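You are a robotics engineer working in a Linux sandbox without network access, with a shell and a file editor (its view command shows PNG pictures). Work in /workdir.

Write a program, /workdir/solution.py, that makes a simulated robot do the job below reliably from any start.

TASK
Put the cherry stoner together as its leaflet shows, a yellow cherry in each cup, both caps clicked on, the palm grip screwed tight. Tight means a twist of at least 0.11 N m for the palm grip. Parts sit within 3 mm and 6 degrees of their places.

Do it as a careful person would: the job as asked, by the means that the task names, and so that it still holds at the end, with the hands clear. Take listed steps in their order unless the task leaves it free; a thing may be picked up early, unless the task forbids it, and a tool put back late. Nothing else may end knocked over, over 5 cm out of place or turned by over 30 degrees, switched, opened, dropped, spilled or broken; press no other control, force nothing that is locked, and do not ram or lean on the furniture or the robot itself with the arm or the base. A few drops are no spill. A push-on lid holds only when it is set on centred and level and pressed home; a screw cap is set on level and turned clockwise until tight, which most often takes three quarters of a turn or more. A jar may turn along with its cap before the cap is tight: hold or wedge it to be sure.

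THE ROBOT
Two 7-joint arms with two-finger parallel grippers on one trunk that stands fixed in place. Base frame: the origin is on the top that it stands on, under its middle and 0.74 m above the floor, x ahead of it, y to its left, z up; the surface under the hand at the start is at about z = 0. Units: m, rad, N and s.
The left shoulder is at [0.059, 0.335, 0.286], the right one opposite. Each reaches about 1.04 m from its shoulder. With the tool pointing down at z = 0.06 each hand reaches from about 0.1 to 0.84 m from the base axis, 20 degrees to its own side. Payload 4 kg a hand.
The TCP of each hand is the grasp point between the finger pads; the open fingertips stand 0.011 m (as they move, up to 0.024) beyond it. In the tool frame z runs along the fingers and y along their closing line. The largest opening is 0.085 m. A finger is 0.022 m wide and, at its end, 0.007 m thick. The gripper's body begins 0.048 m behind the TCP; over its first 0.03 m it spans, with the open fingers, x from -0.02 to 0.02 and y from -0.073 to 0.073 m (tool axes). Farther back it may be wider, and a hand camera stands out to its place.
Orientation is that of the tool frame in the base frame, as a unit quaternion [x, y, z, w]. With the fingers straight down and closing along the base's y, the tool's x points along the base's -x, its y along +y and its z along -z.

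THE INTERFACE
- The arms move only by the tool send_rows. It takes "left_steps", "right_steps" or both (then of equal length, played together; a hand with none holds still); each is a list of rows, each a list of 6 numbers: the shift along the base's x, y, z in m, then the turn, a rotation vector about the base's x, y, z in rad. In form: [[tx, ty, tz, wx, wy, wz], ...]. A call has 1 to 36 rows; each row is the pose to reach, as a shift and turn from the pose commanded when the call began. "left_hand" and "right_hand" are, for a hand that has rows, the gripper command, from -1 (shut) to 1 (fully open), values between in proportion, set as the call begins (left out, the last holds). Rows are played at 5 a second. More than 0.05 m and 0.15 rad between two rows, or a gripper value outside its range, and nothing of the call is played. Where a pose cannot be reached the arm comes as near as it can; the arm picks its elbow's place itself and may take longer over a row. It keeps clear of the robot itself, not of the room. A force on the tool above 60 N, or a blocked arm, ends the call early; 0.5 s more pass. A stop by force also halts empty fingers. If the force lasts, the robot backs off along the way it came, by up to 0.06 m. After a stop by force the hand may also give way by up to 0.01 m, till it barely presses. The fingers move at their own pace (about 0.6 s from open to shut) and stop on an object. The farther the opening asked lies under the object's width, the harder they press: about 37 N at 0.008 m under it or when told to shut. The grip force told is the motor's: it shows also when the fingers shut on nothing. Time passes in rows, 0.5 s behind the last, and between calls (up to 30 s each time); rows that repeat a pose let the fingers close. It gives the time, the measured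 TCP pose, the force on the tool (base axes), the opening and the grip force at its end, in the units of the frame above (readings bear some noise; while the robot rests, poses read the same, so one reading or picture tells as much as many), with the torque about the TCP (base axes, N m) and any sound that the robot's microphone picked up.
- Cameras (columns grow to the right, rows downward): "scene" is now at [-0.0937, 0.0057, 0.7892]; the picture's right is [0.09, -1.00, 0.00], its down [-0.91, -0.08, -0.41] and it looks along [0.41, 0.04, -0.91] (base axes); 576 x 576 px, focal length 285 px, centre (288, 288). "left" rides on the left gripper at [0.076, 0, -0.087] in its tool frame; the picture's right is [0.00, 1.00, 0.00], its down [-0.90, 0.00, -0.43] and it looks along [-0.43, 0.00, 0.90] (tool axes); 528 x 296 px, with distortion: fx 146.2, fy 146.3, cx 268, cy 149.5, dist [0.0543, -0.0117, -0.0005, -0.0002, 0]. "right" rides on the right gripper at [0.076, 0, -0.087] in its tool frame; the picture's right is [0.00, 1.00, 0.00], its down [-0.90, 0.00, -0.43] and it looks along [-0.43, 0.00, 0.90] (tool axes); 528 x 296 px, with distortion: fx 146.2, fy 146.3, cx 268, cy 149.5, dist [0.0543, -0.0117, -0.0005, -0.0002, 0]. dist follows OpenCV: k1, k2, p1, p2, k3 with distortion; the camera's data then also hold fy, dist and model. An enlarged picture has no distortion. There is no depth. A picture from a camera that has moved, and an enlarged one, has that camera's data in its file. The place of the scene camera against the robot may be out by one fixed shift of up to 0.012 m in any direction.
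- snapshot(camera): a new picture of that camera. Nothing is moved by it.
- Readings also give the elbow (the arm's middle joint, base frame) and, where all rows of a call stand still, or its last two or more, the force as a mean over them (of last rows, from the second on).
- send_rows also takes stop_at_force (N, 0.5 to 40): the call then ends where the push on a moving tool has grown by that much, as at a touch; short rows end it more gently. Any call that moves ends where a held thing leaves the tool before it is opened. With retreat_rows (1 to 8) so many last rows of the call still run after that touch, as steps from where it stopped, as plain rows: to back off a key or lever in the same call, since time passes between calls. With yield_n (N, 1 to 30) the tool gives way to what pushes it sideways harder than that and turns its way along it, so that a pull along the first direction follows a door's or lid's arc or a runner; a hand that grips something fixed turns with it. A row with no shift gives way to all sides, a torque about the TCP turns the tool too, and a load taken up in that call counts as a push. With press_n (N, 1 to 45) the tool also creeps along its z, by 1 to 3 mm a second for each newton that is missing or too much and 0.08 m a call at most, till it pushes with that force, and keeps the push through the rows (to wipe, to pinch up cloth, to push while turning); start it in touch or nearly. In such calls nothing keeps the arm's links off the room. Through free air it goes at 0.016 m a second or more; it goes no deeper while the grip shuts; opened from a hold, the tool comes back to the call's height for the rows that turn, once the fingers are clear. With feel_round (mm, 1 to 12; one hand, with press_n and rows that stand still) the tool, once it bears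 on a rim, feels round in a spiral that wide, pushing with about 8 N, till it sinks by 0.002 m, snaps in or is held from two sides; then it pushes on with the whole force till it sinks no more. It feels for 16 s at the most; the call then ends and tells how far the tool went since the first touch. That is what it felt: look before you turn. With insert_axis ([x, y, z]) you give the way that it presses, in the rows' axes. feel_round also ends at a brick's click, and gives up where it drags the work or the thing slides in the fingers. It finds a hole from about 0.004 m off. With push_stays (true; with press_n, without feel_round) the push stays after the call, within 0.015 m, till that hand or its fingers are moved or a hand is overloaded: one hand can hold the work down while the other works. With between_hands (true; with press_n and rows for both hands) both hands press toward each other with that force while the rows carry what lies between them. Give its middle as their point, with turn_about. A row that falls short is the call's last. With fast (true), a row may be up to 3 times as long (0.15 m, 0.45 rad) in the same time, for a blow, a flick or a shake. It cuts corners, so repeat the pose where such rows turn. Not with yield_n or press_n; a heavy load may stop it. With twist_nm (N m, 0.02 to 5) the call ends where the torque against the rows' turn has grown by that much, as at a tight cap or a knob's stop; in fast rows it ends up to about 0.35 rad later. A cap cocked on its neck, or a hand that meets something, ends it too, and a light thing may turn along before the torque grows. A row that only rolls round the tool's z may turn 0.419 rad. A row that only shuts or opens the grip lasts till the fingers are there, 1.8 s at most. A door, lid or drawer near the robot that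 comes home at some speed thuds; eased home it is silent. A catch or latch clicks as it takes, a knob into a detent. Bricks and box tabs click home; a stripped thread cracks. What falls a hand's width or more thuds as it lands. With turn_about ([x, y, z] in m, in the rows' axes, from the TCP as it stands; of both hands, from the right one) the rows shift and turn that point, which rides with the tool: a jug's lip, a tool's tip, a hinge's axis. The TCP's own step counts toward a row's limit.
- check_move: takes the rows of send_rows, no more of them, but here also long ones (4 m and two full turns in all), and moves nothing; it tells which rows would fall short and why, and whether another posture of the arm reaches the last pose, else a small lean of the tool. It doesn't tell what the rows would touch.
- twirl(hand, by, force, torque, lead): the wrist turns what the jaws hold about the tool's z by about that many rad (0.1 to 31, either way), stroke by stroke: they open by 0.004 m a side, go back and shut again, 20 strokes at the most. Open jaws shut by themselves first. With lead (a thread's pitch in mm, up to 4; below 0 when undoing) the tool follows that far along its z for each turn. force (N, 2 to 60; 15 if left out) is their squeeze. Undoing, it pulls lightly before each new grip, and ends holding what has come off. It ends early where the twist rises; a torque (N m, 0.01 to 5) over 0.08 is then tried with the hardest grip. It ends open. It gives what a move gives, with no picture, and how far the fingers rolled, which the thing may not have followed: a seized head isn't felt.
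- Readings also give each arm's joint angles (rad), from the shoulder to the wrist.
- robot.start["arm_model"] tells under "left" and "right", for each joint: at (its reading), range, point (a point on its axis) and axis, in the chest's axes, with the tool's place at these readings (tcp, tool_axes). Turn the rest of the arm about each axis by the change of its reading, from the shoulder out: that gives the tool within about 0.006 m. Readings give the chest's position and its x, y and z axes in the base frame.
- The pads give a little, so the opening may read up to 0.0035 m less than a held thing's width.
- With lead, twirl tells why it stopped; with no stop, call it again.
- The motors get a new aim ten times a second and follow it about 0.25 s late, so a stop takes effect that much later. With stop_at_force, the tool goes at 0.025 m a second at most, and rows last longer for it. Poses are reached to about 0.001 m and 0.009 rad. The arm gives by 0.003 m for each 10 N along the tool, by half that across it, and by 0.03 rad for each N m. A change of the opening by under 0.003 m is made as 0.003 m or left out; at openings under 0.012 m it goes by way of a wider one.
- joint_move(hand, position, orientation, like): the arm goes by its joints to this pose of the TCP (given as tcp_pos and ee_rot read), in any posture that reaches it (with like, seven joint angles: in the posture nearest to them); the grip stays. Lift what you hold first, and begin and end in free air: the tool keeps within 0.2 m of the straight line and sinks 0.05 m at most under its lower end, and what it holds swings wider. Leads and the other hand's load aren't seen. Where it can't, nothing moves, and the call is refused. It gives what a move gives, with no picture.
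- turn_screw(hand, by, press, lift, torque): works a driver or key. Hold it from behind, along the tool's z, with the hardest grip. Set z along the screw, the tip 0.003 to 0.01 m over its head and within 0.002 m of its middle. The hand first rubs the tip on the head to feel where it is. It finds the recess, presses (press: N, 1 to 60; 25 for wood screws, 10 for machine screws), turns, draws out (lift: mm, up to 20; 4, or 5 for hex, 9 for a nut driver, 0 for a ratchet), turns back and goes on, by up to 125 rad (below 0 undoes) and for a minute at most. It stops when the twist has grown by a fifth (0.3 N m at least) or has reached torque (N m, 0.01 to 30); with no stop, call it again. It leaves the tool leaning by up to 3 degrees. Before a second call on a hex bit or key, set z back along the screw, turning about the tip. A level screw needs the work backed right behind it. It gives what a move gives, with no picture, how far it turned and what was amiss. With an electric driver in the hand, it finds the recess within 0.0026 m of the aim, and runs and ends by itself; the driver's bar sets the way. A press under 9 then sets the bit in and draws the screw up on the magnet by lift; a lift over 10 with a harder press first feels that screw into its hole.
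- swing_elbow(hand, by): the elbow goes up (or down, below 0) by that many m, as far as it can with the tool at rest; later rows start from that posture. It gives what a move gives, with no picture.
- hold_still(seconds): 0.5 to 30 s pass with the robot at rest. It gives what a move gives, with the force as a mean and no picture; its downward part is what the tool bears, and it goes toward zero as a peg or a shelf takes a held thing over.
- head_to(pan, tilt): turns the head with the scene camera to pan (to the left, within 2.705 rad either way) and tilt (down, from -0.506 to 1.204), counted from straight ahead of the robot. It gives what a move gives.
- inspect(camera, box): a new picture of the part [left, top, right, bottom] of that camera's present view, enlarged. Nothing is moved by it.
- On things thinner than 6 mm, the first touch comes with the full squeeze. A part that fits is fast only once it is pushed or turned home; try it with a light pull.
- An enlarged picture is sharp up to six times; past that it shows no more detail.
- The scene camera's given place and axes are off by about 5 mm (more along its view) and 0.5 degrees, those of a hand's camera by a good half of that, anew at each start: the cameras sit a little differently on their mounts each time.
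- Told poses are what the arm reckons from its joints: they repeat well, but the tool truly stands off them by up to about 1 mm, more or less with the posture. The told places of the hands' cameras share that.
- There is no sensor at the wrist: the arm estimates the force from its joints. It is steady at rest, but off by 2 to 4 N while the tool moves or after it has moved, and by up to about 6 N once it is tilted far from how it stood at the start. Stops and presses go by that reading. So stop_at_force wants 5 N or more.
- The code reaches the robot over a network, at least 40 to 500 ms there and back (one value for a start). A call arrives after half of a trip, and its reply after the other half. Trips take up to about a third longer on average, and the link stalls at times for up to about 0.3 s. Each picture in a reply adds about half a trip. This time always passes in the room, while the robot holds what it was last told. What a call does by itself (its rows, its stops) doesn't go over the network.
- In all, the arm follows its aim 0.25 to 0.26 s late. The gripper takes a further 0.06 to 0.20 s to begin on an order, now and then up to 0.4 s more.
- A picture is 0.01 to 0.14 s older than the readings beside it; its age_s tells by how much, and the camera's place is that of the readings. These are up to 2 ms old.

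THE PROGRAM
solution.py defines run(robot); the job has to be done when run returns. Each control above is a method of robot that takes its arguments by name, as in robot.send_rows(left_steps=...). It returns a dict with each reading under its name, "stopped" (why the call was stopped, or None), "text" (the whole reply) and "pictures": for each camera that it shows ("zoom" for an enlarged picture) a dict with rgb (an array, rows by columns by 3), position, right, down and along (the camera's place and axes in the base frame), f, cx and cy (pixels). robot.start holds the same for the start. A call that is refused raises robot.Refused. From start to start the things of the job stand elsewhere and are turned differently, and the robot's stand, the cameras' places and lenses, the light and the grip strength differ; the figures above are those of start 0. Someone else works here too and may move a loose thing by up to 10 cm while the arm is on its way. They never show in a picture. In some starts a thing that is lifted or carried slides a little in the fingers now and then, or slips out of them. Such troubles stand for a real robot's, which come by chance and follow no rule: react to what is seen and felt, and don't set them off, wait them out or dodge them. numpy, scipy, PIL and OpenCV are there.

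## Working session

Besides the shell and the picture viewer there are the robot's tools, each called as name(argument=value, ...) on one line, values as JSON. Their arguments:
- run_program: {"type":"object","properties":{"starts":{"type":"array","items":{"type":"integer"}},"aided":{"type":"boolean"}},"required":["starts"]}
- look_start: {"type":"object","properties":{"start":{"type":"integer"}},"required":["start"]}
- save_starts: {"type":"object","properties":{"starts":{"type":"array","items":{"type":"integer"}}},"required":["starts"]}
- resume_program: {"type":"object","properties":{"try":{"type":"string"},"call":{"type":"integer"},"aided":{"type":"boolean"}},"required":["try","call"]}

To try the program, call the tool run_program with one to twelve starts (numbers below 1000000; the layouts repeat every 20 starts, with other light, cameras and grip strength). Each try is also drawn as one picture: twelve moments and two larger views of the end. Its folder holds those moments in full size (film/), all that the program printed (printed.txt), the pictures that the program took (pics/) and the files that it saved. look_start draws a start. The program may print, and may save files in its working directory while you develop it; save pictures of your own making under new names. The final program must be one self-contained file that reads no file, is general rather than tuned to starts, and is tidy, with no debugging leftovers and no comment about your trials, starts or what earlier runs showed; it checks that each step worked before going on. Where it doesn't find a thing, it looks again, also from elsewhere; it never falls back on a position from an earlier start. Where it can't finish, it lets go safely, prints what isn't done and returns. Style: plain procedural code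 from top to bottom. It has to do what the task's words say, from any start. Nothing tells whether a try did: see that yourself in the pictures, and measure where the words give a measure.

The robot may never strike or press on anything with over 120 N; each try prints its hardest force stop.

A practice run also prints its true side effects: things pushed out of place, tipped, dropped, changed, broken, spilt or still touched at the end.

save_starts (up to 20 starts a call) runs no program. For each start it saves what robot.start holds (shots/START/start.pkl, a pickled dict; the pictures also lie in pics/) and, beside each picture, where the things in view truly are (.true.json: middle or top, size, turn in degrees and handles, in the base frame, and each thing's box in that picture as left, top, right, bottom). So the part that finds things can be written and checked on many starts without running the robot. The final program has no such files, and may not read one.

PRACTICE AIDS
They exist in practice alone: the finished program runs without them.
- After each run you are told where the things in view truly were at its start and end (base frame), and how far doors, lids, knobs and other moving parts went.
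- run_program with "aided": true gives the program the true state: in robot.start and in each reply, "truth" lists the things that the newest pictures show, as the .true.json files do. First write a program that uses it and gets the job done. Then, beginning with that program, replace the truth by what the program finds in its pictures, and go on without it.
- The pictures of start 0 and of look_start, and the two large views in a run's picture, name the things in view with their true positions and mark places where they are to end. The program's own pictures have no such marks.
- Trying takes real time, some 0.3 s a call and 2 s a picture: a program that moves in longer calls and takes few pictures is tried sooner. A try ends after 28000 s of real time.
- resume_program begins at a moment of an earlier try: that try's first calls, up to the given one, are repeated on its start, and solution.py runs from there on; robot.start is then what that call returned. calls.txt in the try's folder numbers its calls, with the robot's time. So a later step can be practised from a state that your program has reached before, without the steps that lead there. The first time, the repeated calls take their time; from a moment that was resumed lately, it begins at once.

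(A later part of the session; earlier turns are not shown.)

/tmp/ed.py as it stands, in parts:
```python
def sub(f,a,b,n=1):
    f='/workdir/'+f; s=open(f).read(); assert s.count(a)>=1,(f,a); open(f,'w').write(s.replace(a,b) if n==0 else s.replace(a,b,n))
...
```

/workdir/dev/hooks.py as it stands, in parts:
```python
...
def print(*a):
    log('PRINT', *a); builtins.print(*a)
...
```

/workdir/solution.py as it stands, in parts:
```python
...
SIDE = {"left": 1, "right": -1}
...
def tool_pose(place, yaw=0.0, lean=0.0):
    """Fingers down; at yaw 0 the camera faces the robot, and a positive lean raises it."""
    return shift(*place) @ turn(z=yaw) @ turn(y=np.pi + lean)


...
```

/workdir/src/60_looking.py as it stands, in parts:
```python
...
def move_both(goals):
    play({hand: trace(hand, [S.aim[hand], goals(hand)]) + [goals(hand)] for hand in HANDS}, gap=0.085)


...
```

```bash
cd /workdir && cat src/50_planning.py src/60_looking.py
```

```text
# ---------------------------------------------------------------- planning

HOVER = 0.07
ROOMY = 0.02
ROBOT_SKIN = skin(TRUNK + [rod(66, (0, 700)) + [*shoulder_place(hand), 0] for hand in HANDS], 0.014)
NO_POINTS = np.zeros((0, 3))

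# The wall, and the room along it beyond the patch that is looked over, where tall things may stand.
WALL = np.array([(x, y, z) for x, y, z in np.mgrid[-0.2:0:0.03, -0.9:0.91:0.03, 0.02:0.7:0.03].reshape(3, -1).T
                 if x > -0.03 or abs(y) > 0.5 and z < 0.28])


def obstacles(but=None):
    """Points on the robot, the wall and everything that stands on the table, but for one thing."""
    points = [apply(thing.pose, SKINS[thing.kind]) for thing in S.things if thing is not but]
    points += [np.column_stack([S.clutter, np.full(len(S.clutter), height)]) for height in (0.02, 0.06, 0.1, 0.13)]
    return np.vstack(points + [ROBOT_SKIN, WALL + [S.wall, S.base.pose[1, 3], 0]])


def gripper_skin(pose, gap):
    return apply(pose, skin(gripper_blocks(gap), 0.008))


def clearance(pieces, poses, points, floor=-1.0, enough=ROOMY):
    """The least gap between the points and pieces that move through the poses, up to what is enough.

    The search ends as soon as the gap falls below the floor.
    """
    boxes = boxes_round(pieces)
    centre, half = boxes_round([np.vstack(pieces)])
    least = enough
    for pose in poses:
        local = (points - pose[:3, 3]) @ pose[:3, :3]
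        for axis in (2, 0, 1):
            local = local[np.abs(local[:, axis] - centre[0, axis]) < half[0, axis] + least]
        if len(local):
            least = min(least, least_gap(boxes, local))
        if least < floor:
            break
    return least


def within(points, places, reach):
    """The points that lie over the patch of table round these places."""
    low, high = np.min(places, axis=0)[:2] - reach, np.max(places, axis=0)[:2] + reach
    return points[((points[:, :2] > low) & (points[:, :2] < high)).all(1)]


def lowest(pieces, pose):
    return apply(pose, np.vstack(pieces))[:, 2].min()


def backed_off(pose, by):
    return pose @ shift(z=-by)


def raised(pose, by):
    return shift(z=by) @ pose


def lifted(pick):
    """Where the tool goes with a thing that it has picked up: first straight up, then back along itself."""
    return raised(backed_off(pick, HOVER - 0.025), 0.025)


def awkwardness(hand, poses):
    """Strain on the joints, with a price on working close by the shoulder or far across."""
    poses = np.asarray(poses)
    wrists = poses[..., :2, 3] - WRIST_TO_TCP * poses[..., :2, 2]
    return (strain(hand, poses) + ramp(np.linalg.norm(wrists - shoulder_place(hand), axis=-1), 0.33, 0.15)
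            + 0.6 * ramp(SIDE[hand] * wrists[..., 1], 0.1, -0.5))


def route(hand, start, goal, gap, points, load=None):
    """The stops of the lowest roomy way that goes straight up, across and straight down; None without one.

    The load is the kind of thing in the hand and its pose in the tool frame.
    """
    points = points[points[:, 2] > 0.07 - ROOMY]
    bodies = [(gripper_blocks(gap), np.eye(4))] + ([(SOLIDS[load[0]], load[1])] if load else [])
    best, best_gap = None, 0.0005
    for detour, height in itertools.product((0, 1, 2), np.arange(0.1, 0.37, 0.015)):
        stops = [raised(pose, max(0, height - pose[2, 3])) for pose in (start, goal)]
        if detour:
            via = stops[detour - 1].copy()
            via[:3, 3] = (stops[0][:3, 3] + stops[1][:3, 3]) / 2 + [0.04, 0, 0]
            stops.insert(1, via)
        poses = trace(hand, stops)
        poses = [pose for pair in zip(stops[:1] + poses, poses) for pose in glide(hand, *pair, fine=3)] + stops[:1]
        if (min(lowest(pieces, pose @ hold) for pieces, hold in bodies for pose in poses) < 0.07
                or any(np.isinf(strain(hand, stop)) for stop in stops if stop[2, 3] < height + 0.001)):
            continue
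        least = min(clearance(pieces, [pose @ hold for pose in poses], points, best_gap) for pieces, hold in bodies)
        if least > best_gap:
            best, best_gap = stops, least + 0.001
        if best_gap > ROOMY:
            break
    return best


def ways_to_hold(seen):
    """Grasps of a resting thing, cheapest first, each with the tool's pose in the frame that it rests in."""
    width, height, beyond = np.array(seen.pinch[:3]) / 1000
    leans = (0, 12, -12, 24, -24, 35, -35, 45, -45) + (() if seen.upright or seen.kind in LONG else (55, 65))
    openings = ((0, 0.018, 0), (0.4, 0.009, 0), (1.2, 0.009, 0.0028), (1.2, 0.009, -0.0028))
    ways = []
    for along, lean, flip in itertools.product(seen.pinch[3], leans, (0,) if seen.upright else (0, np.pi)):
        pose = tool_pose([along / 1000, 0, height], flip, np.radians(lean)) @ shift(z=beyond - tip_depth(width))
        pose = raised(pose, max(0, 0.002 - lowest(gripper_blocks(width), pose)))
        hold = inverse(pose) @ seen.rest
        if seen.kind == "cherry":
            hold = shift(*apply(hold, [0, 0, height])) @ turn(y=np.pi) @ shift(z=-height)
        cost = abs(lean) / 40 + abs(abs(along) - abs(seen.pinch[3][0])) / (30 if seen.turns else 6)
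        ways += [SimpleNamespace(cost=cost + price, pose=pose @ shift(y=aside), hold=hold, width=width,
                                 gap=width + spare, lean=lean, style=(along, lean, flip))
                 for price, spare, aside in openings]
    return sorted(ways, key=lambda way: way.cost)


def spins(seen):
    """The turns about the vertical that leave a resting thing as it is."""
    return np.array([turn(z=yaw) for yaw in np.linspace(0, 2 * np.pi, (24, 2, 1)[seen.turns], endpoint=False)])


def cheapest_pose(hand, poses, prices, gap, points, limit):
    """Of tool poses for taking or leaving a thing, the best one and its cost, if that is below the limit.

    What lies under the fingertips only has to be missed; for all else, a narrow gap has its price.
    """
    costs = prices + awkwardness(hand, np.array([poses, backed_off(poses, HOVER)])).max(0)
    costs += 2 * ramp(poses[:, 2, 2], -0.7, -0.4)
    pieces, best = gripper_blocks(gap), None
    costs[(poses[:, 2, 2] > -0.4) | ((poses[:, 2, :3] @ np.vstack(pieces).T).min(1) + poses[:, 2, 3] < 0.001)] = np.inf
    for pose in S.shunned[hand]:
        costs += 1.5 * (np.abs(poses - pose) < [0.4, 0.4, 0.4, 0.02]).all((1, 2))
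    for index in np.argsort(costs):
        if costs[index] >= limit:
            break
        pose = poses[index]
        near = within(points, [pose[:3, 3], apply(pose, [0, 0, -0.4])], 0.13)
        under = near[:, 2] < lowest(pieces, pose) - 0.001
        least = clearance(pieces, [backed_off(pose, by) for by in (0, 0.02, 0.045, HOVER)], near[~under], 0.0, 0.009)
        cost = costs[index] + ((0.009 - least) / 0.0045)**2
        if least > 0 and cost < limit:
            best, limit = pose, cost
    return best, limit


def best_plan(things, targets, prices=0.0, hands=HANDS, straight=False, beside=NO_POINTS):
    """The cheapest way to take one of these things and leave it at one of the target poses, or None.

    A straight grasp does not lean; the points beside are in the way only while the thing is taken.
    """
    best, limit = None, 8.0
    for thing, hand in sorted(itertools.product(things, hands),
                              key=lambda pair: awkwardness(pair[1], tool_pose(middle(pair[0]), SIDE[pair[1]] * 2.0))):
        points = obstacles(but=thing)
        around = np.vstack([points, beside])
        resting = thing.pose @ inverse(thing.seen.rest) @ spins(thing.seen)
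        placings = {}
        for way in ways_to_hold(thing.seen):
            cost = way.cost + 0.1 * (hand != S.busy_hand)
            if cost >= limit or straight and way.lean:
                continue
            pick, cost = cheapest_pose(hand, resting @ way.pose, cost, way.gap, around, limit)
            if pick is None or clearance(SOLIDS[thing.kind], [lifted(pick) @ way.hold], ROBOT_SKIN) < 0.003:
                continue
            if way.style not in placings:
                places = np.array(targets) @ inverse(way.hold)
                placings[way.style] = cheapest_pose(hand, places, prices + 0.15 * (1 - places[:, 0, 0]),
                                                    way.width + 0.009, points, limit)
            place, price = placings[way.style]
            if place is not None and cost + price < limit:
                limit = cost + price - 0.05
                best = SimpleNamespace(thing=thing, hand=hand, way=way, cost=cost + price, place=place,
                                       grasp=inverse(thing.pose) @ pick, offer=None)
        if limit < 0.7:
            break
    return best


def plan_handover(bar, targets):
    """A plan for one hand to take over a lying bar upright, with the other hand's plan to offer it."""
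    plans = []
    for giver in HANDS:
        slant = turn(z=np.pi * (giver == "right")) @ turn(x=np.pi / 4) @ shift(z=-0.036)
        meetings = np.array([shift(*place) @ slant
                             for place in itertools.product((0.3, 0.34, 0.38), (-0.04, 0, 0.04), (0.24, 0.28, 0.32))])
        prices = np.min([awkwardness(OTHER[giver], backed_off(meetings @ tool_pose([0, 0, 0.05], yaw), HOVER))
                         for yaw in (0, np.pi)], axis=0)
        offer = best_plan([bar], meetings, prices, [giver], straight=True)
        if offer:
            offered = resting_as(UPRIGHT["bar"], offer.place @ offer.way.hold)
            plan = best_plan([offered], targets, 0.0, [OTHER[giver]], True, gripper_skin(offer.place, offer.way.gap))
            if plan:
                plan.thing, plan.offer, plan.cost = bar, offer, plan.cost + offer.cost
                plans.append(plan)
    return min(plans, key=lambda plan: plan.cost, default=None)


def plan_mounting(parts, step):
    """The best plan to bring one of these parts to a step's seat, or None."""
    targets = S.base.pose @ step.seat @ spins(UPRIGHT[step.kind])
    if step.kind == "bar" and not parts[0].seen.upright:
        return plan_handover(parts[0], targets)
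    return best_plan(parts, targets, straight=step.kind == "palm grip")


def free_spots(thing, seen):
    """Level frames with room around them in which a thing can rest as in the sight, each with a price, best first."""
    if seen is UPRIGHT["bar"]:
        return [(0.0, raised(holder.pose, 0.01)) for holder in S.things
                if "bar holder" in holder.kind and distance(holder.pose, thing.pose) > 0.02]
    area = grid([0.12, S.base.pose[1, 3] - 0.38], np.array([0.62, S.base.pose[1, 3] + 0.38]), 0.004)
    cells = ((np.vstack([obstacles(but=thing), S.blocked])[:, :2] - area.low) / area.step).round().astype(int)
    free = np.ones(area.shape, bool)
    free[tuple(cells[((cells >= 0) & (cells < area.shape)).all(1)].T)] = False
    room = ndimage.distance_transform_edt(np.pad(free, 1))[1:-1, 1:-1] * area.step
    outline = apply(seen.rest, SKINS[thing.kind])[::7]
    cells = np.repeat(np.argwhere(room[::4, ::4] > 0.02) * 4, 12 * seen.turns if thing.kind in LONG else 1, axis=0)
    spots = []
    for index, cell in enumerate(cells):
        place, spin = area.low + area.step * cell, turn(z=index * 7 * np.pi / 12)
        spare = ndimage.map_coordinates(room, (apply(spin, outline)[:, :2] / area.step + cell).T, order=0).min()
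        if spare > 0.012:
            nearest = min(np.linalg.norm(place - shoulder_place(hand)) for hand in HANDS)
            price = (2 * ramp(spare, 0.045, 0.012) + np.linalg.norm(place - thing.pose[:2, 3])
                     + 20 * max(0, 0.3 - nearest) + 5 * max(0, 0.22 - place[0]))
            spots.append((price, shift(*place) @ spin))
    return sorted(spots, key=lambda spot: spot[0])[:400]


def with_spins(seen, spots, rest):
    """The poses and prices of a thing that rests on these spots, in all the turns that make no difference to it."""
    poses = np.vstack([frame @ spins(seen) @ rest for _, frame in spots])
    return poses, np.repeat([price for price, _ in spots], len(spins(seen)))


def overturned(part):
    """Whether a part has to be stood up on the table before it can be mounted."""
    return part.kind in FASTENED and not part.seen.upright


def righted(seen):
    """The sight that comes next on the way to standing upright."""
    return UPRIGHT[seen.kind] if seen.rest[2, 2] > -0.5 else LYING[seen.kind]


def release_pose(first, second):
    """The pose in which a part is let go to change from one sight to another; onto its side it topples a little."""
    if first.rest[2, 2] > -0.5 or second is first:
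        return second.rest
    height = second.pinch[1] / 1000
    return shift(z=height + 0.001) @ turn(y=0.13) @ shift(z=-height) @ second.rest


def leads_on(seen, frame, step):
    """A plan to mount or to right the part for a step, were it resting on a spot as in the sight; or None."""
    part = resting_as(seen, frame @ seen.rest)
    if overturned(part):
        return best_plan([part], frame @ spins(UPRIGHT[part.kind]) @ release_pose(seen, righted(seen)))
    return plan_mounting([part], step)


def plan_moving(thing, seen, step):
    """The best plan to leave a thing on a free spot, resting as in the sight; None without one."""
    spots = free_spots(thing, seen)
    if thing.kind == step.kind:
        onward = ((price, frame, leads_on(seen, frame, step)) for price, frame in spots[::5])
        spots = list(itertools.islice(((price + plan.cost / 2, frame) for price, frame, plan in onward if plan), 30))
    return spots and best_plan([thing], *with_spins(seen, spots[:60], release_pose(thing.seen, seen)))


def crowding(kind, pose, points):
    """How many of the points lie close around a thing."""
    centre, half = boxes_round([np.vstack(SOLIDS[kind])])
    return (np.abs(apply(inverse(pose), points) - centre) < half + 0.03).all(1).sum()


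def plan_push(part):
    """The best plan to shove a part into more room with the shut fingers, or None."""
    points, outline = obstacles(but=part), apply(part.pose, SKINS[part.kind])
    floor = outline[:, 2].min()
    points = points[points[:, 2] > floor + 0.002]
    plans = []
    for quarter, length, hand in itertools.product(range(4), (0.04, 0.07, 0.1), HANDS):
        frame = flat_pose(*middle(part)[:2], floor, yaw_of(resting_frame(part)) + quarter * np.pi / 2)
        slides = np.array([shift(*by * frame[:3, 0]) for by in np.linspace(0.005, length, 20)])
        x, y, _ = apply(slides[-1], middle(part))
        relief = crowding(part.kind, part.pose, points) - crowding(part.kind, slides[-1] @ part.pose, points)
        if (relief <= 0 or x < 0.1 or abs(y - S.base.pose[1, 3]) > 0.36
                or clearance(SOLIDS[part.kind], slides @ part.pose, points) < -0.002):
            continue
        behind = [apply(inverse(frame), outline)[:, 0].min() - 0.018, 0, 0.003 + tip_depth(0)]
        poses = np.array([frame @ tool_pose(behind, yaw) for yaw in np.arange(4) * np.pi / 2])
        first, cost = cheapest_pose(hand, poses, np.array([0, 1, 0, 1]), 0.0, np.vstack([points, outline]), 8.0)
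        if first is not None and clearance(gripper_blocks(0), slides @ first, points) > 0.002:
            plans.append(SimpleNamespace(hand=hand, first=first, last=slides[-1] @ first, cost=cost - np.log(relief)))
    return min(plans, key=lambda plan: plan.cost, default=None)


# ---------------------------------------------------------------- looking the table over

# Places of view for the left hand, mirrored for the right: x, y from the base, z, yaw and lean in degrees.
VIEWPOINTS = [(0.46, 0.36, 0.31, 0, 15), (0.42, 0.25, 0.24, 90, 0), (0.41, 0.17, 0.24, 180, 0),
              (0.42, 0.2, 0.31, 235, -12)]
MORE_VIEWPOINTS = [(0.33, 0.14, 0.24, 200, -10), (0.38, 0.36, 0.26, 170, -15), (0.44, 0.2, 0.3, 40, 10),
                   (0.42, 0.15, 0.3, -30, 10)]

# The floors on which a missing part is sought at last, for it may lie on top of something.
PERCHED = (0.02, 0.03, 0.04, 0.054)

# How far a thing may be off, along and about its axes.
ON_THE_TABLE = (0.003, 0.003, 0.0012, 0, 0, 0.03)
IN_THE_AIR = (0.003, 0.003, 0.0015, 0, 0.005, 0.03)


def home(hand):
    return tool_pose([0.445, SIDE[hand] * 0.6, 0.33], SIDE[hand] * 2.0)


def move_both(goals):
    play({hand: trace(hand, [S.aim[hand], goals(hand)]) + [goals(hand)] for hand in HANDS}, gap=0.085)


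def clear_the_view():
    if S.busy_hand:
        with suppress(Setback):
            go_home(S.busy_hand)
    move_both(lambda hand: raised(S.aim[hand], max(0, 0.32 - S.aim[hand][2, 3])))
    move_both(home)
    for hand in HANDS:
        if distance(tool(hand), home(hand)) > 0.01 or np.abs(joints(hand) - postures(hand, home(hand)))[3:].max() > 0.6:
            jump(hand, home(hand))
    S.busy_hand = None


def scene_view():
    tile = block((-190, 190), (-190, 190), (0,))
    return [picture for x, y in itertools.product((0.17, 0.52), (-0.48, -0.16, 0.16, 0.48))
            for picture in photograph("scene", tile + [x, y, 0])]


def hand_views(viewpoints, centre):
    views = []
    for x, y, z, yaw, lean in viewpoints:
        move_both(lambda hand: tool_pose([x, centre + SIDE[hand] * y, z], SIDE[hand] * np.radians(yaw), np.radians(lean)))
        views += [[enlarge(hand, [u, v, u + 212, v + 119]) for u in (64, 260) for v in (0, 100)] for hand in HANDS]
    return views


def find_base(pictures, area, mounted):
    """The base, where it was or else wherever it is now; a setback without it."""
    if S.base:
        with suppress(Setback):
            confirm(S.base, without(pictures, mounted))
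            return
    bases = search("base", 1, pictures, area, [])
    if not bases:
        raise Setback("the base cannot be found")
    S.base = bases[0]
    yaw = S.base_yaw + (yaw_of(S.base.pose) - S.base_yaw + np.pi / 2) % np.pi - np.pi / 2
    S.base.pose, S.base_yaw = flat_pose(*S.base.pose[:2, 3], 0, yaw), yaw


def take_stock(pictures, area, mounted):
    """Finds everything on the table, and checks the mounted parts that no long part covers."""
    S.clutter, S.wall = np.zeros((0, 2)), find_wall(pictures, area)
    find_base(pictures, area, mounted)
    for thing in mounted:
        thing.pose = S.base.pose @ thing.step.seat
    S.things = [S.base]
    for thing in mounted:
        above = [other for other in mounted if other.pose[2, 3] > thing.pose[2, 3]]
        covered = above and any(other.kind in LONG for other in above + [thing])
        if thing.kind in FASTENED or covered or in_place(thing, without(pictures, above)):
            S.things.append(thing)
    for kind in ("tray", "plate", "leaflet", "bar", "cherry holder", "spring holder", "bar holder",
                 "palm grip", "cap", "cherry", "spring"):
        if kind == "cherry holder":
            S.clutter = find_clutter(pictures, area, S.things)
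        bars = [bar for bar in loose("bar") if bar.seen.upright]
        if kind == "bar holder" and bars:
            S.things.append(SimpleNamespace(kind="hidden bar holder", step=None,
                                            pose=flat_pose(*bars[0].pose[:2, 3], 0, yaw_of(bars[0].pose))))
        elif "holder" in kind:
            S.things += search(kind, 1, without(pictures, S.things), area, S.things, lenient=True)
        elif shortfall(kind):
            S.things += search(kind, shortfall(kind), pictures, area, S.things)
    for step in open_steps():
        thing = resting_as(UPRIGHT[step.kind], S.base.pose @ step.seat)
        if shortfall(step.kind) and step.kind == S.last_kind and in_place(thing, pictures):
            count_as_mounted(thing, step)


def count_as_mounted(thing, step):
    thing.seen, thing.pose, thing.step = UPRIGHT[thing.kind], S.base.pose @ step.seat, step
    thing.fast = thing.fast or thing.kind not in FASTENED
    if not any(other is thing for other in S.things):
        S.things.append(thing)


def open_steps():
    return [step for step in STEPS if not any(thing.step is step for thing in S.things)]


def shortfall(kind):
    return PARTS.get(kind, 1) - sum(thing.kind == kind for thing in S.things)


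def loose(*kinds):
    return [thing for thing in S.things if thing.kind in (kinds or PARTS) and not thing.step]


def survey():
    """Looks the whole table over with all cameras, and from more places while a part is missing."""
    mounted = [thing for thing in S.things if thing.step]
    clear_the_view()
    views = [scene_view()]
    S.clutter = np.zeros((0, 2))
    bases = search("base", 1, views[0], grid([0.1, -0.45], np.array([0.65, 0.45]), 0.002), [])
    centre = np.clip(bases[0].pose[1, 3], -0.2, 0.2) if bases else 0.0
    area = grid([-0.04, centre - 0.6], np.array([0.76, centre + 0.56]), 0.002)
    for viewpoints in (VIEWPOINTS, MORE_VIEWPOINTS):
        views += hand_views(viewpoints, centre)
        clear_the_view()
        if not S.calibrated:
            for hand in HANDS:
                align_readings(hand, views)
            calibrate(views, grid([0.03, centre - 0.55], np.array([0.66, centre + 0.55]), 0.001))
            S.calibrated = True
        take_stock(sum(views, []), area, mounted)
        if not any(shortfall(kind) for kind in PARTS):
            return
    for kind in filter(shortfall, PARTS):
        S.things += search(kind, shortfall(kind), sum(views, []), area, S.things, PERCHED)
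        if kind == S.last_kind and not loose(kind):
            area_at_hand = grid([0.03, centre - 0.43], np.array([S.wall - 0.03, centre + 0.43]), 0.002)
            S.things += search(kind, 1, sum(views, []), area_at_hand, S.things, lenient=True)


def close_ups(kind, pose, cameras):
    """Pictures of the place where a thing should be; two from a hand's camera if the thing is long."""
    corners = np.vstack(SOLIDS[kind])
    (x0, y0, z0), (x1, y1, z1) = 1000 * corners.min(0) - 12, 1000 * corners.max(0) + 12
    pictures = []
    for camera in cameras:
        for span in ((x0, 10), (-10, x1)) if x1 > 90 and camera != "scene" else ((x0, x1),):
            pictures += photograph(camera, apply(pose, block(span, (y0, y1), (z0, z1))))
    return pictures


def confirm(thing, pictures, spread=ON_THE_TABLE):
    """Refines where a thing is; a setback if it is not there any more."""
    freedom = spread * np.r_[[1] * 5, thing.seen.turns > 0]
    pose, match = fit(thing.seen, thing.pose, pictures, resting_frame(thing), freedom)
    if match < 0.3 or distance(pose, thing.pose) > 0.007:
        raise Setback(f"the {thing.kind} is not where it was")
    thing.pose = raised(pose, thing.pose[2, 3] - pose[2, 3]) if spread is ON_THE_TABLE else pose


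def sight_base(camera):
    """The base's pose as a camera sees it, if it does; a setback if it shows that the base is not in its place."""
    base, spread = copy.copy(S.base), (0.0015, 0.0015, 0, 0, 0, 0.03)
    covering = [thing for thing in S.things if thing.step] + [load.thing for load in S.load.values() if load]
    pictures = without(close_ups("base", base.pose, [camera]), covering)
    if sum(len(edges(picture, base.seen, base.pose, base.pose, spread, 0.002)) for picture in pictures) > 40:
        confirm(base, pictures, spread)
    return base.pose


def in_place(thing, pictures):
    """Whether the pictures show a part in the seat where it is thought to be."""
    pose, match = fit(thing.seen, thing.pose, pictures, thing.pose, [0.0015] * 3 + [0] * 3)
    return match > 0.3 and distance(pose, thing.pose) < 0.0045
```

```bash
cd /workdir && cat src/70_handling.py src/80_job.py
```

```text
# ---------------------------------------------------------------- handling

TOUCH = 8.0
TIGHT = 0.3

# Where a part is tried when it does not go in: mm along it and across it, and degrees of turn.
NUDGES = [(0, 0, 0), (0, 1.7, 0), (0, -1.7, 0), (0, 0, 0), (1.7, 0, 0), (-1.7, 0, 0), (0, 0, 0.7), (0, 0, -0.7),
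          (2, 2, 0), (-2, -2, 0), (2, -2, 0), (-2, 2, 0)]


def creep(hand, *stops, force=TOUCH):
    """Moves slowly and stops at a touch; tells whether the hand arrived."""
    return move(hand, *stops, stop_at_force=force)


def feel(hand, goal):
    """Moves very slowly and stops at a light touch."""
    count = int(distance(S.aim[hand], goal) / 0.0015) + 1
    play({hand: glide(hand, S.aim[hand], goal, fine=count)}, stop_at_force=6.0)


def travel(hand, goal, gap):
    """Brings a hand over the table to a pose; the other hand makes way first, unless it holds something."""
    other, load = OTHER[hand], S.load[hand]
    if S.busy_hand == other and not S.load[other]:
        go_home(other)
    S.busy_hand = hand
    points = obstacles(but=load and load.thing)
    if S.load[other]:
        points = np.vstack([points, gripper_skin(tool(other), opening(other))])
    stops = route(hand, S.aim[hand], goal, gap, points, load and (load.thing.kind, load.hold))
    if stops is None:
        raise Setback("there is no clear way for the hand")
    poses = trace(hand, [S.aim[hand], stops[0]]) + stops[:1] * 2 + trace(hand, stops) + stops[-1:]
    arrived = play({hand: poses}, gap=None if load else gap)
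    if not arrived and not S.reading["stopped"]:
        arrived = jump(hand, stops[-1])
    if arrived and distance(goal, stops[-1]) > 0.001:
        arrived = creep(hand, goal)
    if load:
        check_grip(hand)
    if not arrived:
        raise Setback("the hand did not get through")


def go_home(hand):
    travel(hand, home(hand), 0.085)
    S.busy_hand = None


def examine(part):
    """Looks at a stubby part from close by and from all sides, to be sure of how it rests."""
    centre = middle(part)
    hand = min(HANDS, key=lambda hand: awkwardness(hand, tool_pose(centre, SIDE[hand] * 2.0)))
    pictures = []
    for yaw in (-0.8, 0.7, 2.2, 3.7):
        with suppress(Setback):
            travel(hand, tool_pose(centre + 0.19 * UP, SIDE[hand] * yaw) @ shift(x=0.07), 0.085)
            pictures += close_ups(part.kind, part.pose, [hand])
    if len(pictures) > 1:
        others = [thing for thing in S.things if thing is not part]
        for found in search(part.kind, 1, pictures, grid(centre - 0.04, centre[:2] + 0.04, 0.002), others):
            part.seen, part.pose = found.seen, found.pose


def squeezed_gap(kind, width):
    """The opening asked for when gripping; a cherry is only squeezed a little."""
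    return width - 0.005 if kind == "cherry" else 0.0


def has_something(hand):
    load = S.load[hand]
    return load is not None and opening(hand) > squeezed_gap(load.thing.kind, load.width) + 0.0008


def gripped(hand):
    return has_something(hand) and abs(opening(hand) - S.load[hand].width + 0.0015) < 0.004


def check_grip(hand):
    if not gripped(hand):
        raise Setback(f"the {S.load[hand].thing.kind} has slipped")


def cramped(thing):
    return thing.seen is CRAMPED.get(thing.kind)


def reach_for(plan, spread=ON_THE_TABLE):
    """Brings the open fingers round a thing, making sure on the way that it is still there."""
    hand, thing = plan.hand, plan.thing
    S.last_try = hand, thing.pose @ plan.grasp
    travel(hand, backed_off(thing.pose @ plan.grasp, HOVER), plan.way.gap)
    confirm(thing, close_ups(thing.kind, thing.pose, [hand]), spread)
    pick = thing.pose @ plan.grasp
    if not creep(hand, backed_off(pick, HOVER - 0.01), pick):
        raise Setback(f"the fingers met something on their way to the {thing.kind}")
    if not cramped(thing):
        confirm(copy.copy(thing), close_ups(thing.kind, thing.pose, [hand]), spread)


def grip(plan):
    """Shuts the fingers, which centre the thing between them; they open again if they have missed it."""
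    hand, thing, way = plan.hand, plan.thing, plan.way
    miss = (inverse(tool(hand)) @ thing.pose @ plan.grasp)[:3, 3] * [1, 0, 1]
    set_gap(hand, squeezed_gap(thing.kind, way.width))
    width = max(opening(hand), 0.8 * way.width) if cramped(thing) else way.width
    S.load[hand] = SimpleNamespace(thing=thing, hold=shift(*miss) @ way.hold, width=width)
    if not gripped(hand):
        let_go(hand)
        raise Setback(f"the fingers have missed the {thing.kind}")
    if thing.kind not in LONG:
        with suppress(Setback):
            S.load[hand].hold = measure_hold(hand, [hand], (0.002, 0.001, 0.0005, 0, 0, 0), least=0.45)


def take(plan):
    reach_for(plan)
    grip(plan)
    pick = S.aim[plan.hand]
    arrived = creep(plan.hand, raised(pick, 0.025), lifted(pick), force=15)
    check_grip(plan.hand)
    if not arrived:
        raise Setback(f"the {plan.thing.kind} did not come up")


def take_over(plan):
    """One hand offers a lying part in the air, and the other one takes it upright."""
    giver, thing = plan.offer.hand, plan.thing
    take(plan.offer)
    travel(giver, plan.offer.place, plan.offer.way.width)
    look_at_load(giver)
    offered = copy.copy(plan)
    offered.thing = resting_as(UPRIGHT[thing.kind], thing.pose)
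    reach_for(offered, IN_THE_AIR)
    grip(offered)
    S.load[plan.hand].thing, thing.seen = thing, offered.thing.seen
    let_go(giver)
    go_home(giver)


def measure_hold(hand, cameras, spread, least=0.25):
    """The held thing's pose in the tool frame, as the cameras show it; the spread's z is along the plumb line."""
    load, frame = S.load[hand], tool(hand)
    kind, expected = load.thing.kind, frame @ load.hold
    seen = UPRIGHT[kind] if expected[2, 2] > 0.9 else load.thing.seen
    plumb = frame @ shift(z=0.015) @ turn(y=np.arctan2(-frame[2, 0], -frame[2, 2]))
    pictures = close_ups(kind, expected, cameras)
    near, far = (fit(seen, expected, pictures, plumb, spread, reaches + (0.002, 0.002))
                 for reaches in ((0.002,), (0.008, 0.006, 0.004, 0.003)))
    pose, match = far if far[1] > near[1] + 0.04 else near
    if match < least:
        raise Setback(f"the {kind} cannot be made out in the fingers")
    return inverse(frame) @ pose


def look_at_load(hand, touched=False):
    """Tells whether the held thing has slid in the fingers, or a long one swung after a touch, and notes how."""
    check_grip(hand)
    load = S.load[hand]
    kind, hold = load.thing.kind, load.hold
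    if kind != "cherry":
        sideways, swing = 0.002 * (not load.thing.seen.upright), 0.05 * (touched and kind in LONG)
        hold = measure_hold(hand, [hand, "scene"], (sideways, 0.0005, 0.004, 0, swing, 0))
        hold[1, 3] = load.hold[1, 3]
    slid = displacement(kind, hold, load.hold) > 0.0035
    if slid:
        load.hold = hold
    load.thing.pose = tool(hand) @ load.hold
    return slid


def let_go(hand):
    load = S.load[hand]
    set_gap(hand, max(opening(hand), load.width + 0.009))
    S.load[hand] = None
    if not creep(hand, backed_off(S.aim[hand], HOVER)):
        raise Setback(f"the fingers did not come free of the {load.thing.kind}")


def set_down(hand, place, seen):
    """Leaves the held thing on the table, with the tool at this pose, to rest as in the sight."""
    load = S.load[hand]
    S.last_try = hand, place
    travel(hand, raised(place, HOVER), load.width)
    if creep(hand, raised(place, 0.009)):
        feel(hand, place)
    elif tool(hand)[2, 3] > place[2, 3] + 0.02:
        check_grip(hand)
        S.blocked = np.vstack([S.blocked, apply(place @ load.hold, SKINS[load.thing.kind])])
        creep(hand, raised(place, HOVER))
        raise Setback(f"there is no room for the {load.thing.kind}")
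    frame = place @ load.hold @ inverse(seen.rest)
    load.thing.seen = seen
    load.thing.pose = flat_pose(*frame[:2, 3], 0.01 * (seen is UPRIGHT["bar"]), yaw_of(frame)) @ seen.rest
    let_go(hand)


def push(plan):
    hand = plan.hand
    S.last_try = hand, plan.first
    travel(hand, raised(plan.first, HOVER), 0.0)
    if creep(hand, plan.first):
        creep(hand, plan.last, force=12)
        creep(hand, shift(*0.006 * unit(plan.first[:3, 3] - plan.last[:3, 3])) @ S.aim[hand])
    creep(hand, raised(S.aim[hand], HOVER))


def height_over(hand, seat):
    return (tool(hand) @ S.load[hand].hold)[2, 3] - seat[2, 3]


def holding_over(hand, seat, height):
    """The tool's pose that holds its load so high above a seat."""
    return raised(seat, height) @ inverse(S.load[hand].hold)


def goes_in(hand, step, seat):
    """Feels for the way into a seat and follows it; what slides down the posts has to be well on them, and level."""
    on_posts = step.entry > 0.02
    feel(hand, holding_over(hand, seat, max(step.entry - 0.01, step.rest)))
    if height_over(hand, seat) > step.entry - (0.008 if on_posts else 0.0025):
        return False
    if on_posts and step.kind in LONG and look_at_load(hand, touched=True):
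        return False
    if height_over(hand, seat) > step.rest + 0.001:
        unresisted = creep(hand, holding_over(hand, seat, step.rest), force=step.force)
        if step.kind == "cap" and unresisted:
            return "snap" in S.sounds
    return height_over(hand, seat) < max(step.rest, 0) + 0.008


def back_out(hand, seat, height):
    """Lifts the held part off a seat and levels it on the way; it is let go if it is stuck."""
    for _ in range(4):
        look_at_load(hand, touched=True)
        if creep(hand, holding_over(hand, seat, height), force=12):
            return
    let_go(hand)
    raise Setback("a part is stuck")


def insert(hand, step, spin, base):
    """Brings the held part down into its seat, spun about the vertical as given."""
    seat = base @ step.seat @ spin
    hover = max(step.entry + 0.025, 0.16 - seat[2, 3] if step.kind == "tray" else 0.05)
    clear = step.entry + 0.009
    S.last_try = hand, holding_over(hand, seat, 0)
    travel(hand, holding_over(hand, seat, hover), S.load[hand].width)
    look_at_load(hand)
    if step.kind in LONG:
        sight_base("scene")
    else:
        base = sight_base(hand)
    for tries, (x, y, yaw) in enumerate(NUDGES):
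        seat = base @ step.seat @ spin @ flat_pose(x / 1000, y / 1000, 0, np.radians(yaw))
        if not creep(hand, holding_over(hand, seat, clear + 0.004), holding_over(hand, seat, clear)):
            raise Setback(f"the {step.kind} met something above its seat")
        if look_at_load(hand, touched=tries > 0):
            creep(hand, holding_over(hand, seat, clear))
        if goes_in(hand, step, seat):
            return
        back_out(hand, seat, clear + 0.004)
    raise Setback(f"the {step.kind} does not go into its seat")


def screw_down(hand):
    """Turns the palm grip until the twist rises, and once more to be sure; tells whether it is tight."""
    for _ in range(6):
        reply = command("twirl", hand=hand, by=16, torque=TIGHT, lead=1.0)
        forget_aim(hand)
        S.rolled += reply["fingers rolled"]
        if reply["stopped"] and reply["fingers rolled"] < 0.3:
            return S.rolled > 15
    return False


def mount(plan, step):
    """Takes a part and puts it in its seat; the hand sights the base first if the part would hide it."""
    hand, thing = plan.hand, plan.thing
    spin = turn(z=yaw_of(inverse(S.base.pose) @ plan.place @ plan.way.hold))
    base, S.rolled = S.base.pose, 0.0
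    if step.kind in LONG:
        S.last_try = hand, plan.place
        travel(hand, raised(plan.place, 0.16 - step.seat[2, 3]), plan.way.gap)
        base = sight_base(hand)
    if plan.offer:
        take_over(plan)
    else:
        take(plan)
    S.sounds = ""
    insert(hand, step, spin, base)
    tight = step.kind == "palm grip" and screw_down(hand)
    thing.seen, thing.pose = UPRIGHT[thing.kind], S.base.pose @ step.seat
    let_go(hand)
    thing.fast = tight or step.kind == "cap" and "snap" in S.sounds
    if not thing.fast and not in_place(thing, close_ups(thing.kind, thing.pose, [hand, "scene"])):
        raise Setback(f"the {thing.kind} is not in its seat")
    count_as_mounted(thing, step)


def fasten(thing):
    """Screws the palm grip further, or pushes on a cap with the shut fingertips until it snaps or stands firm."""
    plan = best_plan([thing], thing.pose @ spins(thing.seen), straight=True)
    if not plan:
        raise Setback(f"the {thing.kind} cannot be reached")
    hand = plan.hand
    if thing.kind == "palm grip":
        reach_for(plan)
        grip(plan)
        thing.fast = screw_down(hand)
        let_go(hand)
    else:
        pose = thing.pose @ plan.grasp
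        pose[:3, 3] = apply(thing.pose, [0, 0, 0.02 + tip_depth(0)])
        S.last_try = hand, pose
        travel(hand, raised(pose, 0.05), 0.0)
        sight_base(hand)
        S.sounds = ""
        firm = not creep(hand, raised(pose, -0.012), force=25) and -0.004 < tool(hand)[2, 3] - pose[2, 3] < 0.002
        creep(hand, raised(pose, 0.05))
        thing.fast = firm or "snap" in S.sounds
    if not thing.fast:
        raise Setback(f"the {thing.kind} is not fast")


# ---------------------------------------------------------------- the job

def in_the_way(kind, pose, part):
    """The loose things that a long part would meet on its way up from a pose."""
    if kind not in LONG:
        return []
    path = [raised(pose, height) for height in (0.004, 0.012, 0.02, 0.03, 0.045)]
    return [thing for thing in loose() if thing is not part
            and clearance(SOLIDS[kind], path, apply(thing.pose, SKINS[thing.kind])) < 0.0005]


def move_to_free_spot(options, step):
    """Moves a thing as the first feasible pair of thing and sight says; tells whether there was one."""
    for thing, seen in options:
        plan = thing.moves < 3 and plan_moving(thing, seen, step)
        if plan:
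            thing.moves += 1
            take(plan)
            set_down(plan.hand, plan.place, seen)
            confirm(thing, close_ups(thing.kind, thing.pose, [plan.hand, "scene"]))
            return True
    return False


def work_on(step):
    """Mounts a part, or else moves one thing that hinders that, or stands the part up."""
    parts, S.last_kind = loose(step.kind), step.kind
    if not parts:
        raise Setback(f"no {step.kind} can be found")
    seat = S.base.pose @ step.seat
    hindrances = in_the_way(step.kind, parts[0].pose, parts[0]) + in_the_way(step.kind, seat, parts[0])
    if move_to_free_spot([(thing, thing.seen) for thing in hindrances], step):
        return
    ready = [part for part in parts if not overturned(part)]
    plan = ready and plan_mounting(ready, step)
    if plan:
        mount(plan, step)
        return
    options = [(part, righted(part.seen)) for part in parts if overturned(part)]
    if move_to_free_spot(options + [(part, part.seen) for part in parts], step):
        return
    outline = np.vstack([apply(part.pose, SKINS[part.kind]) for part in parts])
    neighbours = [thing for thing in loose() if thing.kind != step.kind
                  and clearance(SOLIDS[thing.kind], [thing.pose], outline, enough=0.03) < 0.03]
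    if move_to_free_spot([(thing, thing.seen) for thing in neighbours], step):
        return
    lying = [part for part in parts if part.kind in CRAMPED and part.seen is LYING[part.kind]]
    for part in lying:
        part.seen = CRAMPED[part.kind]
    if not move_to_free_spot([(part, LYING[part.kind]) for part in lying], step):
        plan = next(filter(None, map(plan_push, parts)), None)
        if plan:
            push(plan)
    raise Setback(f"the {step.kind} could not be reached where it lay")


def not_fast():
    return [thing for thing in S.things if thing.step and not thing.fast]


def put_away(hand):
    """Sets the held thing down on a free spot or, failing that, on whatever is under it."""
    load = S.load[hand]
    seen = load.thing.seen
    for _ in range(3):
        spots = free_spots(load.thing, seen)[:60]
        if not spots or not has_something(hand):
            break
        poses, prices = with_spins(seen, spots, seen.rest)
        place, _ = cheapest_pose(hand, poses @ inverse(load.hold), prices, load.width + 0.009,
                                 obstacles(but=load.thing), 8.0)
        with suppress(Setback):
            if place is not None:
                set_down(hand, place, seen)
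    if has_something(hand):
        creep(hand, raised(S.aim[hand], -lowest(SOLIDS[load.thing.kind], S.aim[hand] @ load.hold)))


def free_hands():
    """After a setback: sets down what a hand still holds, and backs both hands off."""
    for hand in HANDS:
        if has_something(hand):
            put_away(hand)
        if S.load[hand]:
            with suppress(Setback):
                let_go(hand)
        elif tool(hand)[2, 3] < 0.2:
            creep(hand, backed_off(S.aim[hand], 0.05))


def begin(robot):
    S.robot, S.reading, S.lens = robot, robot.start, robot.start["pictures"]
    S.mount = {camera: np.eye(4) for camera in S.lens}
    S.wood = {camera: np.array([4.9, 0.27, 0.55]) for camera in S.lens}
    S.reading_offset = dict.fromkeys(HANDS, np.zeros((2, 3)))
    S.aim, S.aim_count, S.load = {}, {}, dict.fromkeys(HANDS)
    S.shunned = {hand: [] for hand in HANDS}
    S.things, S.base_yaw, S.calibrated, S.sounds = [], np.pi / 2, False, ""
    S.blocked, S.clutter, S.wall = NO_POINTS, np.zeros((0, 2)), 1.0
    S.base = S.busy_hand = S.last_try = S.last_kind = None
    for hand in HANDS:
        forget_aim(hand)


def run(robot):
    begin(robot)
    for _ in range(20):
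        try:
            S.last_try = None
            survey()
            if S.last_kind in FASTENED:
                for part in loose(S.last_kind):
                    examine(part)
            while not_fast() or open_steps():
                if not_fast():
                    fasten(not_fast()[0])
                else:
                    work_on(open_steps()[0])
            break
        except Setback as setback:
            print(f"Setback: {setback}.")
            if S.last_try:
                S.shunned[S.last_try[0]].append(S.last_try[1])
            with suppress(Setback):
                free_hands()
    with suppress(Setback):
        clear_the_view()
    undone = [thing.kind for thing in not_fast()] + [step.kind for step in open_steps()]
    if undone:
        print("Not done:", ", ".join(undone))
```

```bash
cd /workdir && awk 'length>120 {print FILENAME": "FNR": "length}' src/*.py; awk 'length>118' solution.py | wc -l; grep -n -i -E "truth|debug|trial|start [0-9]|open\(|pickle|TODO" solution.py | head; python3 - <<'E'
import ast,re
src=open('/workdir/solution.py').read()
t=ast.parse(src)
names=[n.name for n in t.body if isinstance(n,(ast.FunctionDef,ast.ClassDef))]
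for n in t.body:
    if isinstance(n,ast.Assign):
        for x in n.targets:
            for y in ast.walk(x):
                if isinstance(y,ast.Name): names.append(y.id)
    if isinstance(n,(ast.Import,ast.ImportFrom)):
        names+= [(a.asname or a.name) for a in n.names]
print([n for n in names if len(re.findall(r'\b'+n+r'\b',src))<2])
print([n for n in set(names) if names.count(n)>1])
E
```

```text
src/60_looking.py: 46: 122
7
[]
[]
```

```bash
cd /workdir && cp -r src /tmp/src_042 && python3 - <<'E'
exec(open('/tmp/ed.py').read())
sub('/workdir/src/60_looking.py','''        move_both(lambda hand: tool_pose([x, centre + SIDE[hand] * y, z], SIDE[hand] * np.radians(yaw), np.radians(lean)))
''','''        yaw, lean = np.radians([yaw, lean])
        move_both(lambda hand: tool_pose([x, centre + SIDE[hand] * y, z], SIDE[hand] * yaw, lean))
''')
E
cat /tmp/ed.py; ./build.sh final; sed -n 42,50p src/60_looking.py; awk 'length>120' solution.py | wc -l; python3 -c "import solution; print('ok')"; md5sum solution.py
```

```text
def sub(f,a,b,n=1):
    f='/workdir/'+f; s=open(f).read(); assert s.count(a)>=1,(f,a); open(f,'w').write(s.replace(a,b) if n==0 else s.replace(a,b,n))
def between(f,a,b,new):
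    f='/workdir/'+f; s=open(f).read(); i=s.index(a); j=s.index(b,i) if b else len(s); open(f,'w').write(s[:i]+new+s[j:])
1862 solution.py

def hand_views(viewpoints, centre):
    views = []
    for x, y, z, yaw, lean in viewpoints:
        move_both(lambda hand: tool_pose([x, centre + SIDE[hand] * y, z], SIDE[hand] * np.radians(yaw), np.radians(lean)))
        views += [[enlarge(hand, [u, v, u + 212, v + 119]) for u in (64, 260) for v in (0, 100)] for hand in HANDS]
    return views


1
ok
2a875c9a765295eae9cd29f7b9c41967  solution.pyTraceback (most recent call last):
  File "<stdin>", line 2, in <module>
  File "<string>", line 2, in sub
FileNotFoundError: [Errno 2] No such file or directory: '/workdir//workdir/src/60_looking.py'
```

```bash
cd /workdir && python3 - <<'E'
exec(open('/tmp/ed.py').read())
sub('src/60_looking.py','''        move_both(lambda hand: tool_pose([x, centre + SIDE[hand] * y, z], SIDE[hand] * np.radians(yaw), np.radians(lean)))
''','''        yaw, lean = np.radians([yaw, lean])
        move_both(lambda hand: tool_pose([x, centre + SIDE[hand] * y, z], SIDE[hand] * yaw, lean))
''')
E
./build.sh final; sed -n 42,50p src/60_looking.py; awk 'length>120' solution.py | wc -l; python3 -c "import solution; print('ok')"; md5sum solution.py
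```

```text
1863 solution.py

def hand_views(viewpoints, centre):
    views = []
    for x, y, z, yaw, lean in viewpoints:
        yaw, lean = np.radians([yaw, lean])
        move_both(lambda hand: tool_pose([x, centre + SIDE[hand] * y, z], SIDE[hand] * yaw, lean))
        views += [[enlarge(hand, [u, v, u + 212, v + 119]) for u in (64, 260) for v in (0, 100)] for hand in HANDS]
    return views

0
ok
d3eedd7753eb2fe95407566ca73e3d8b  solution.py
```

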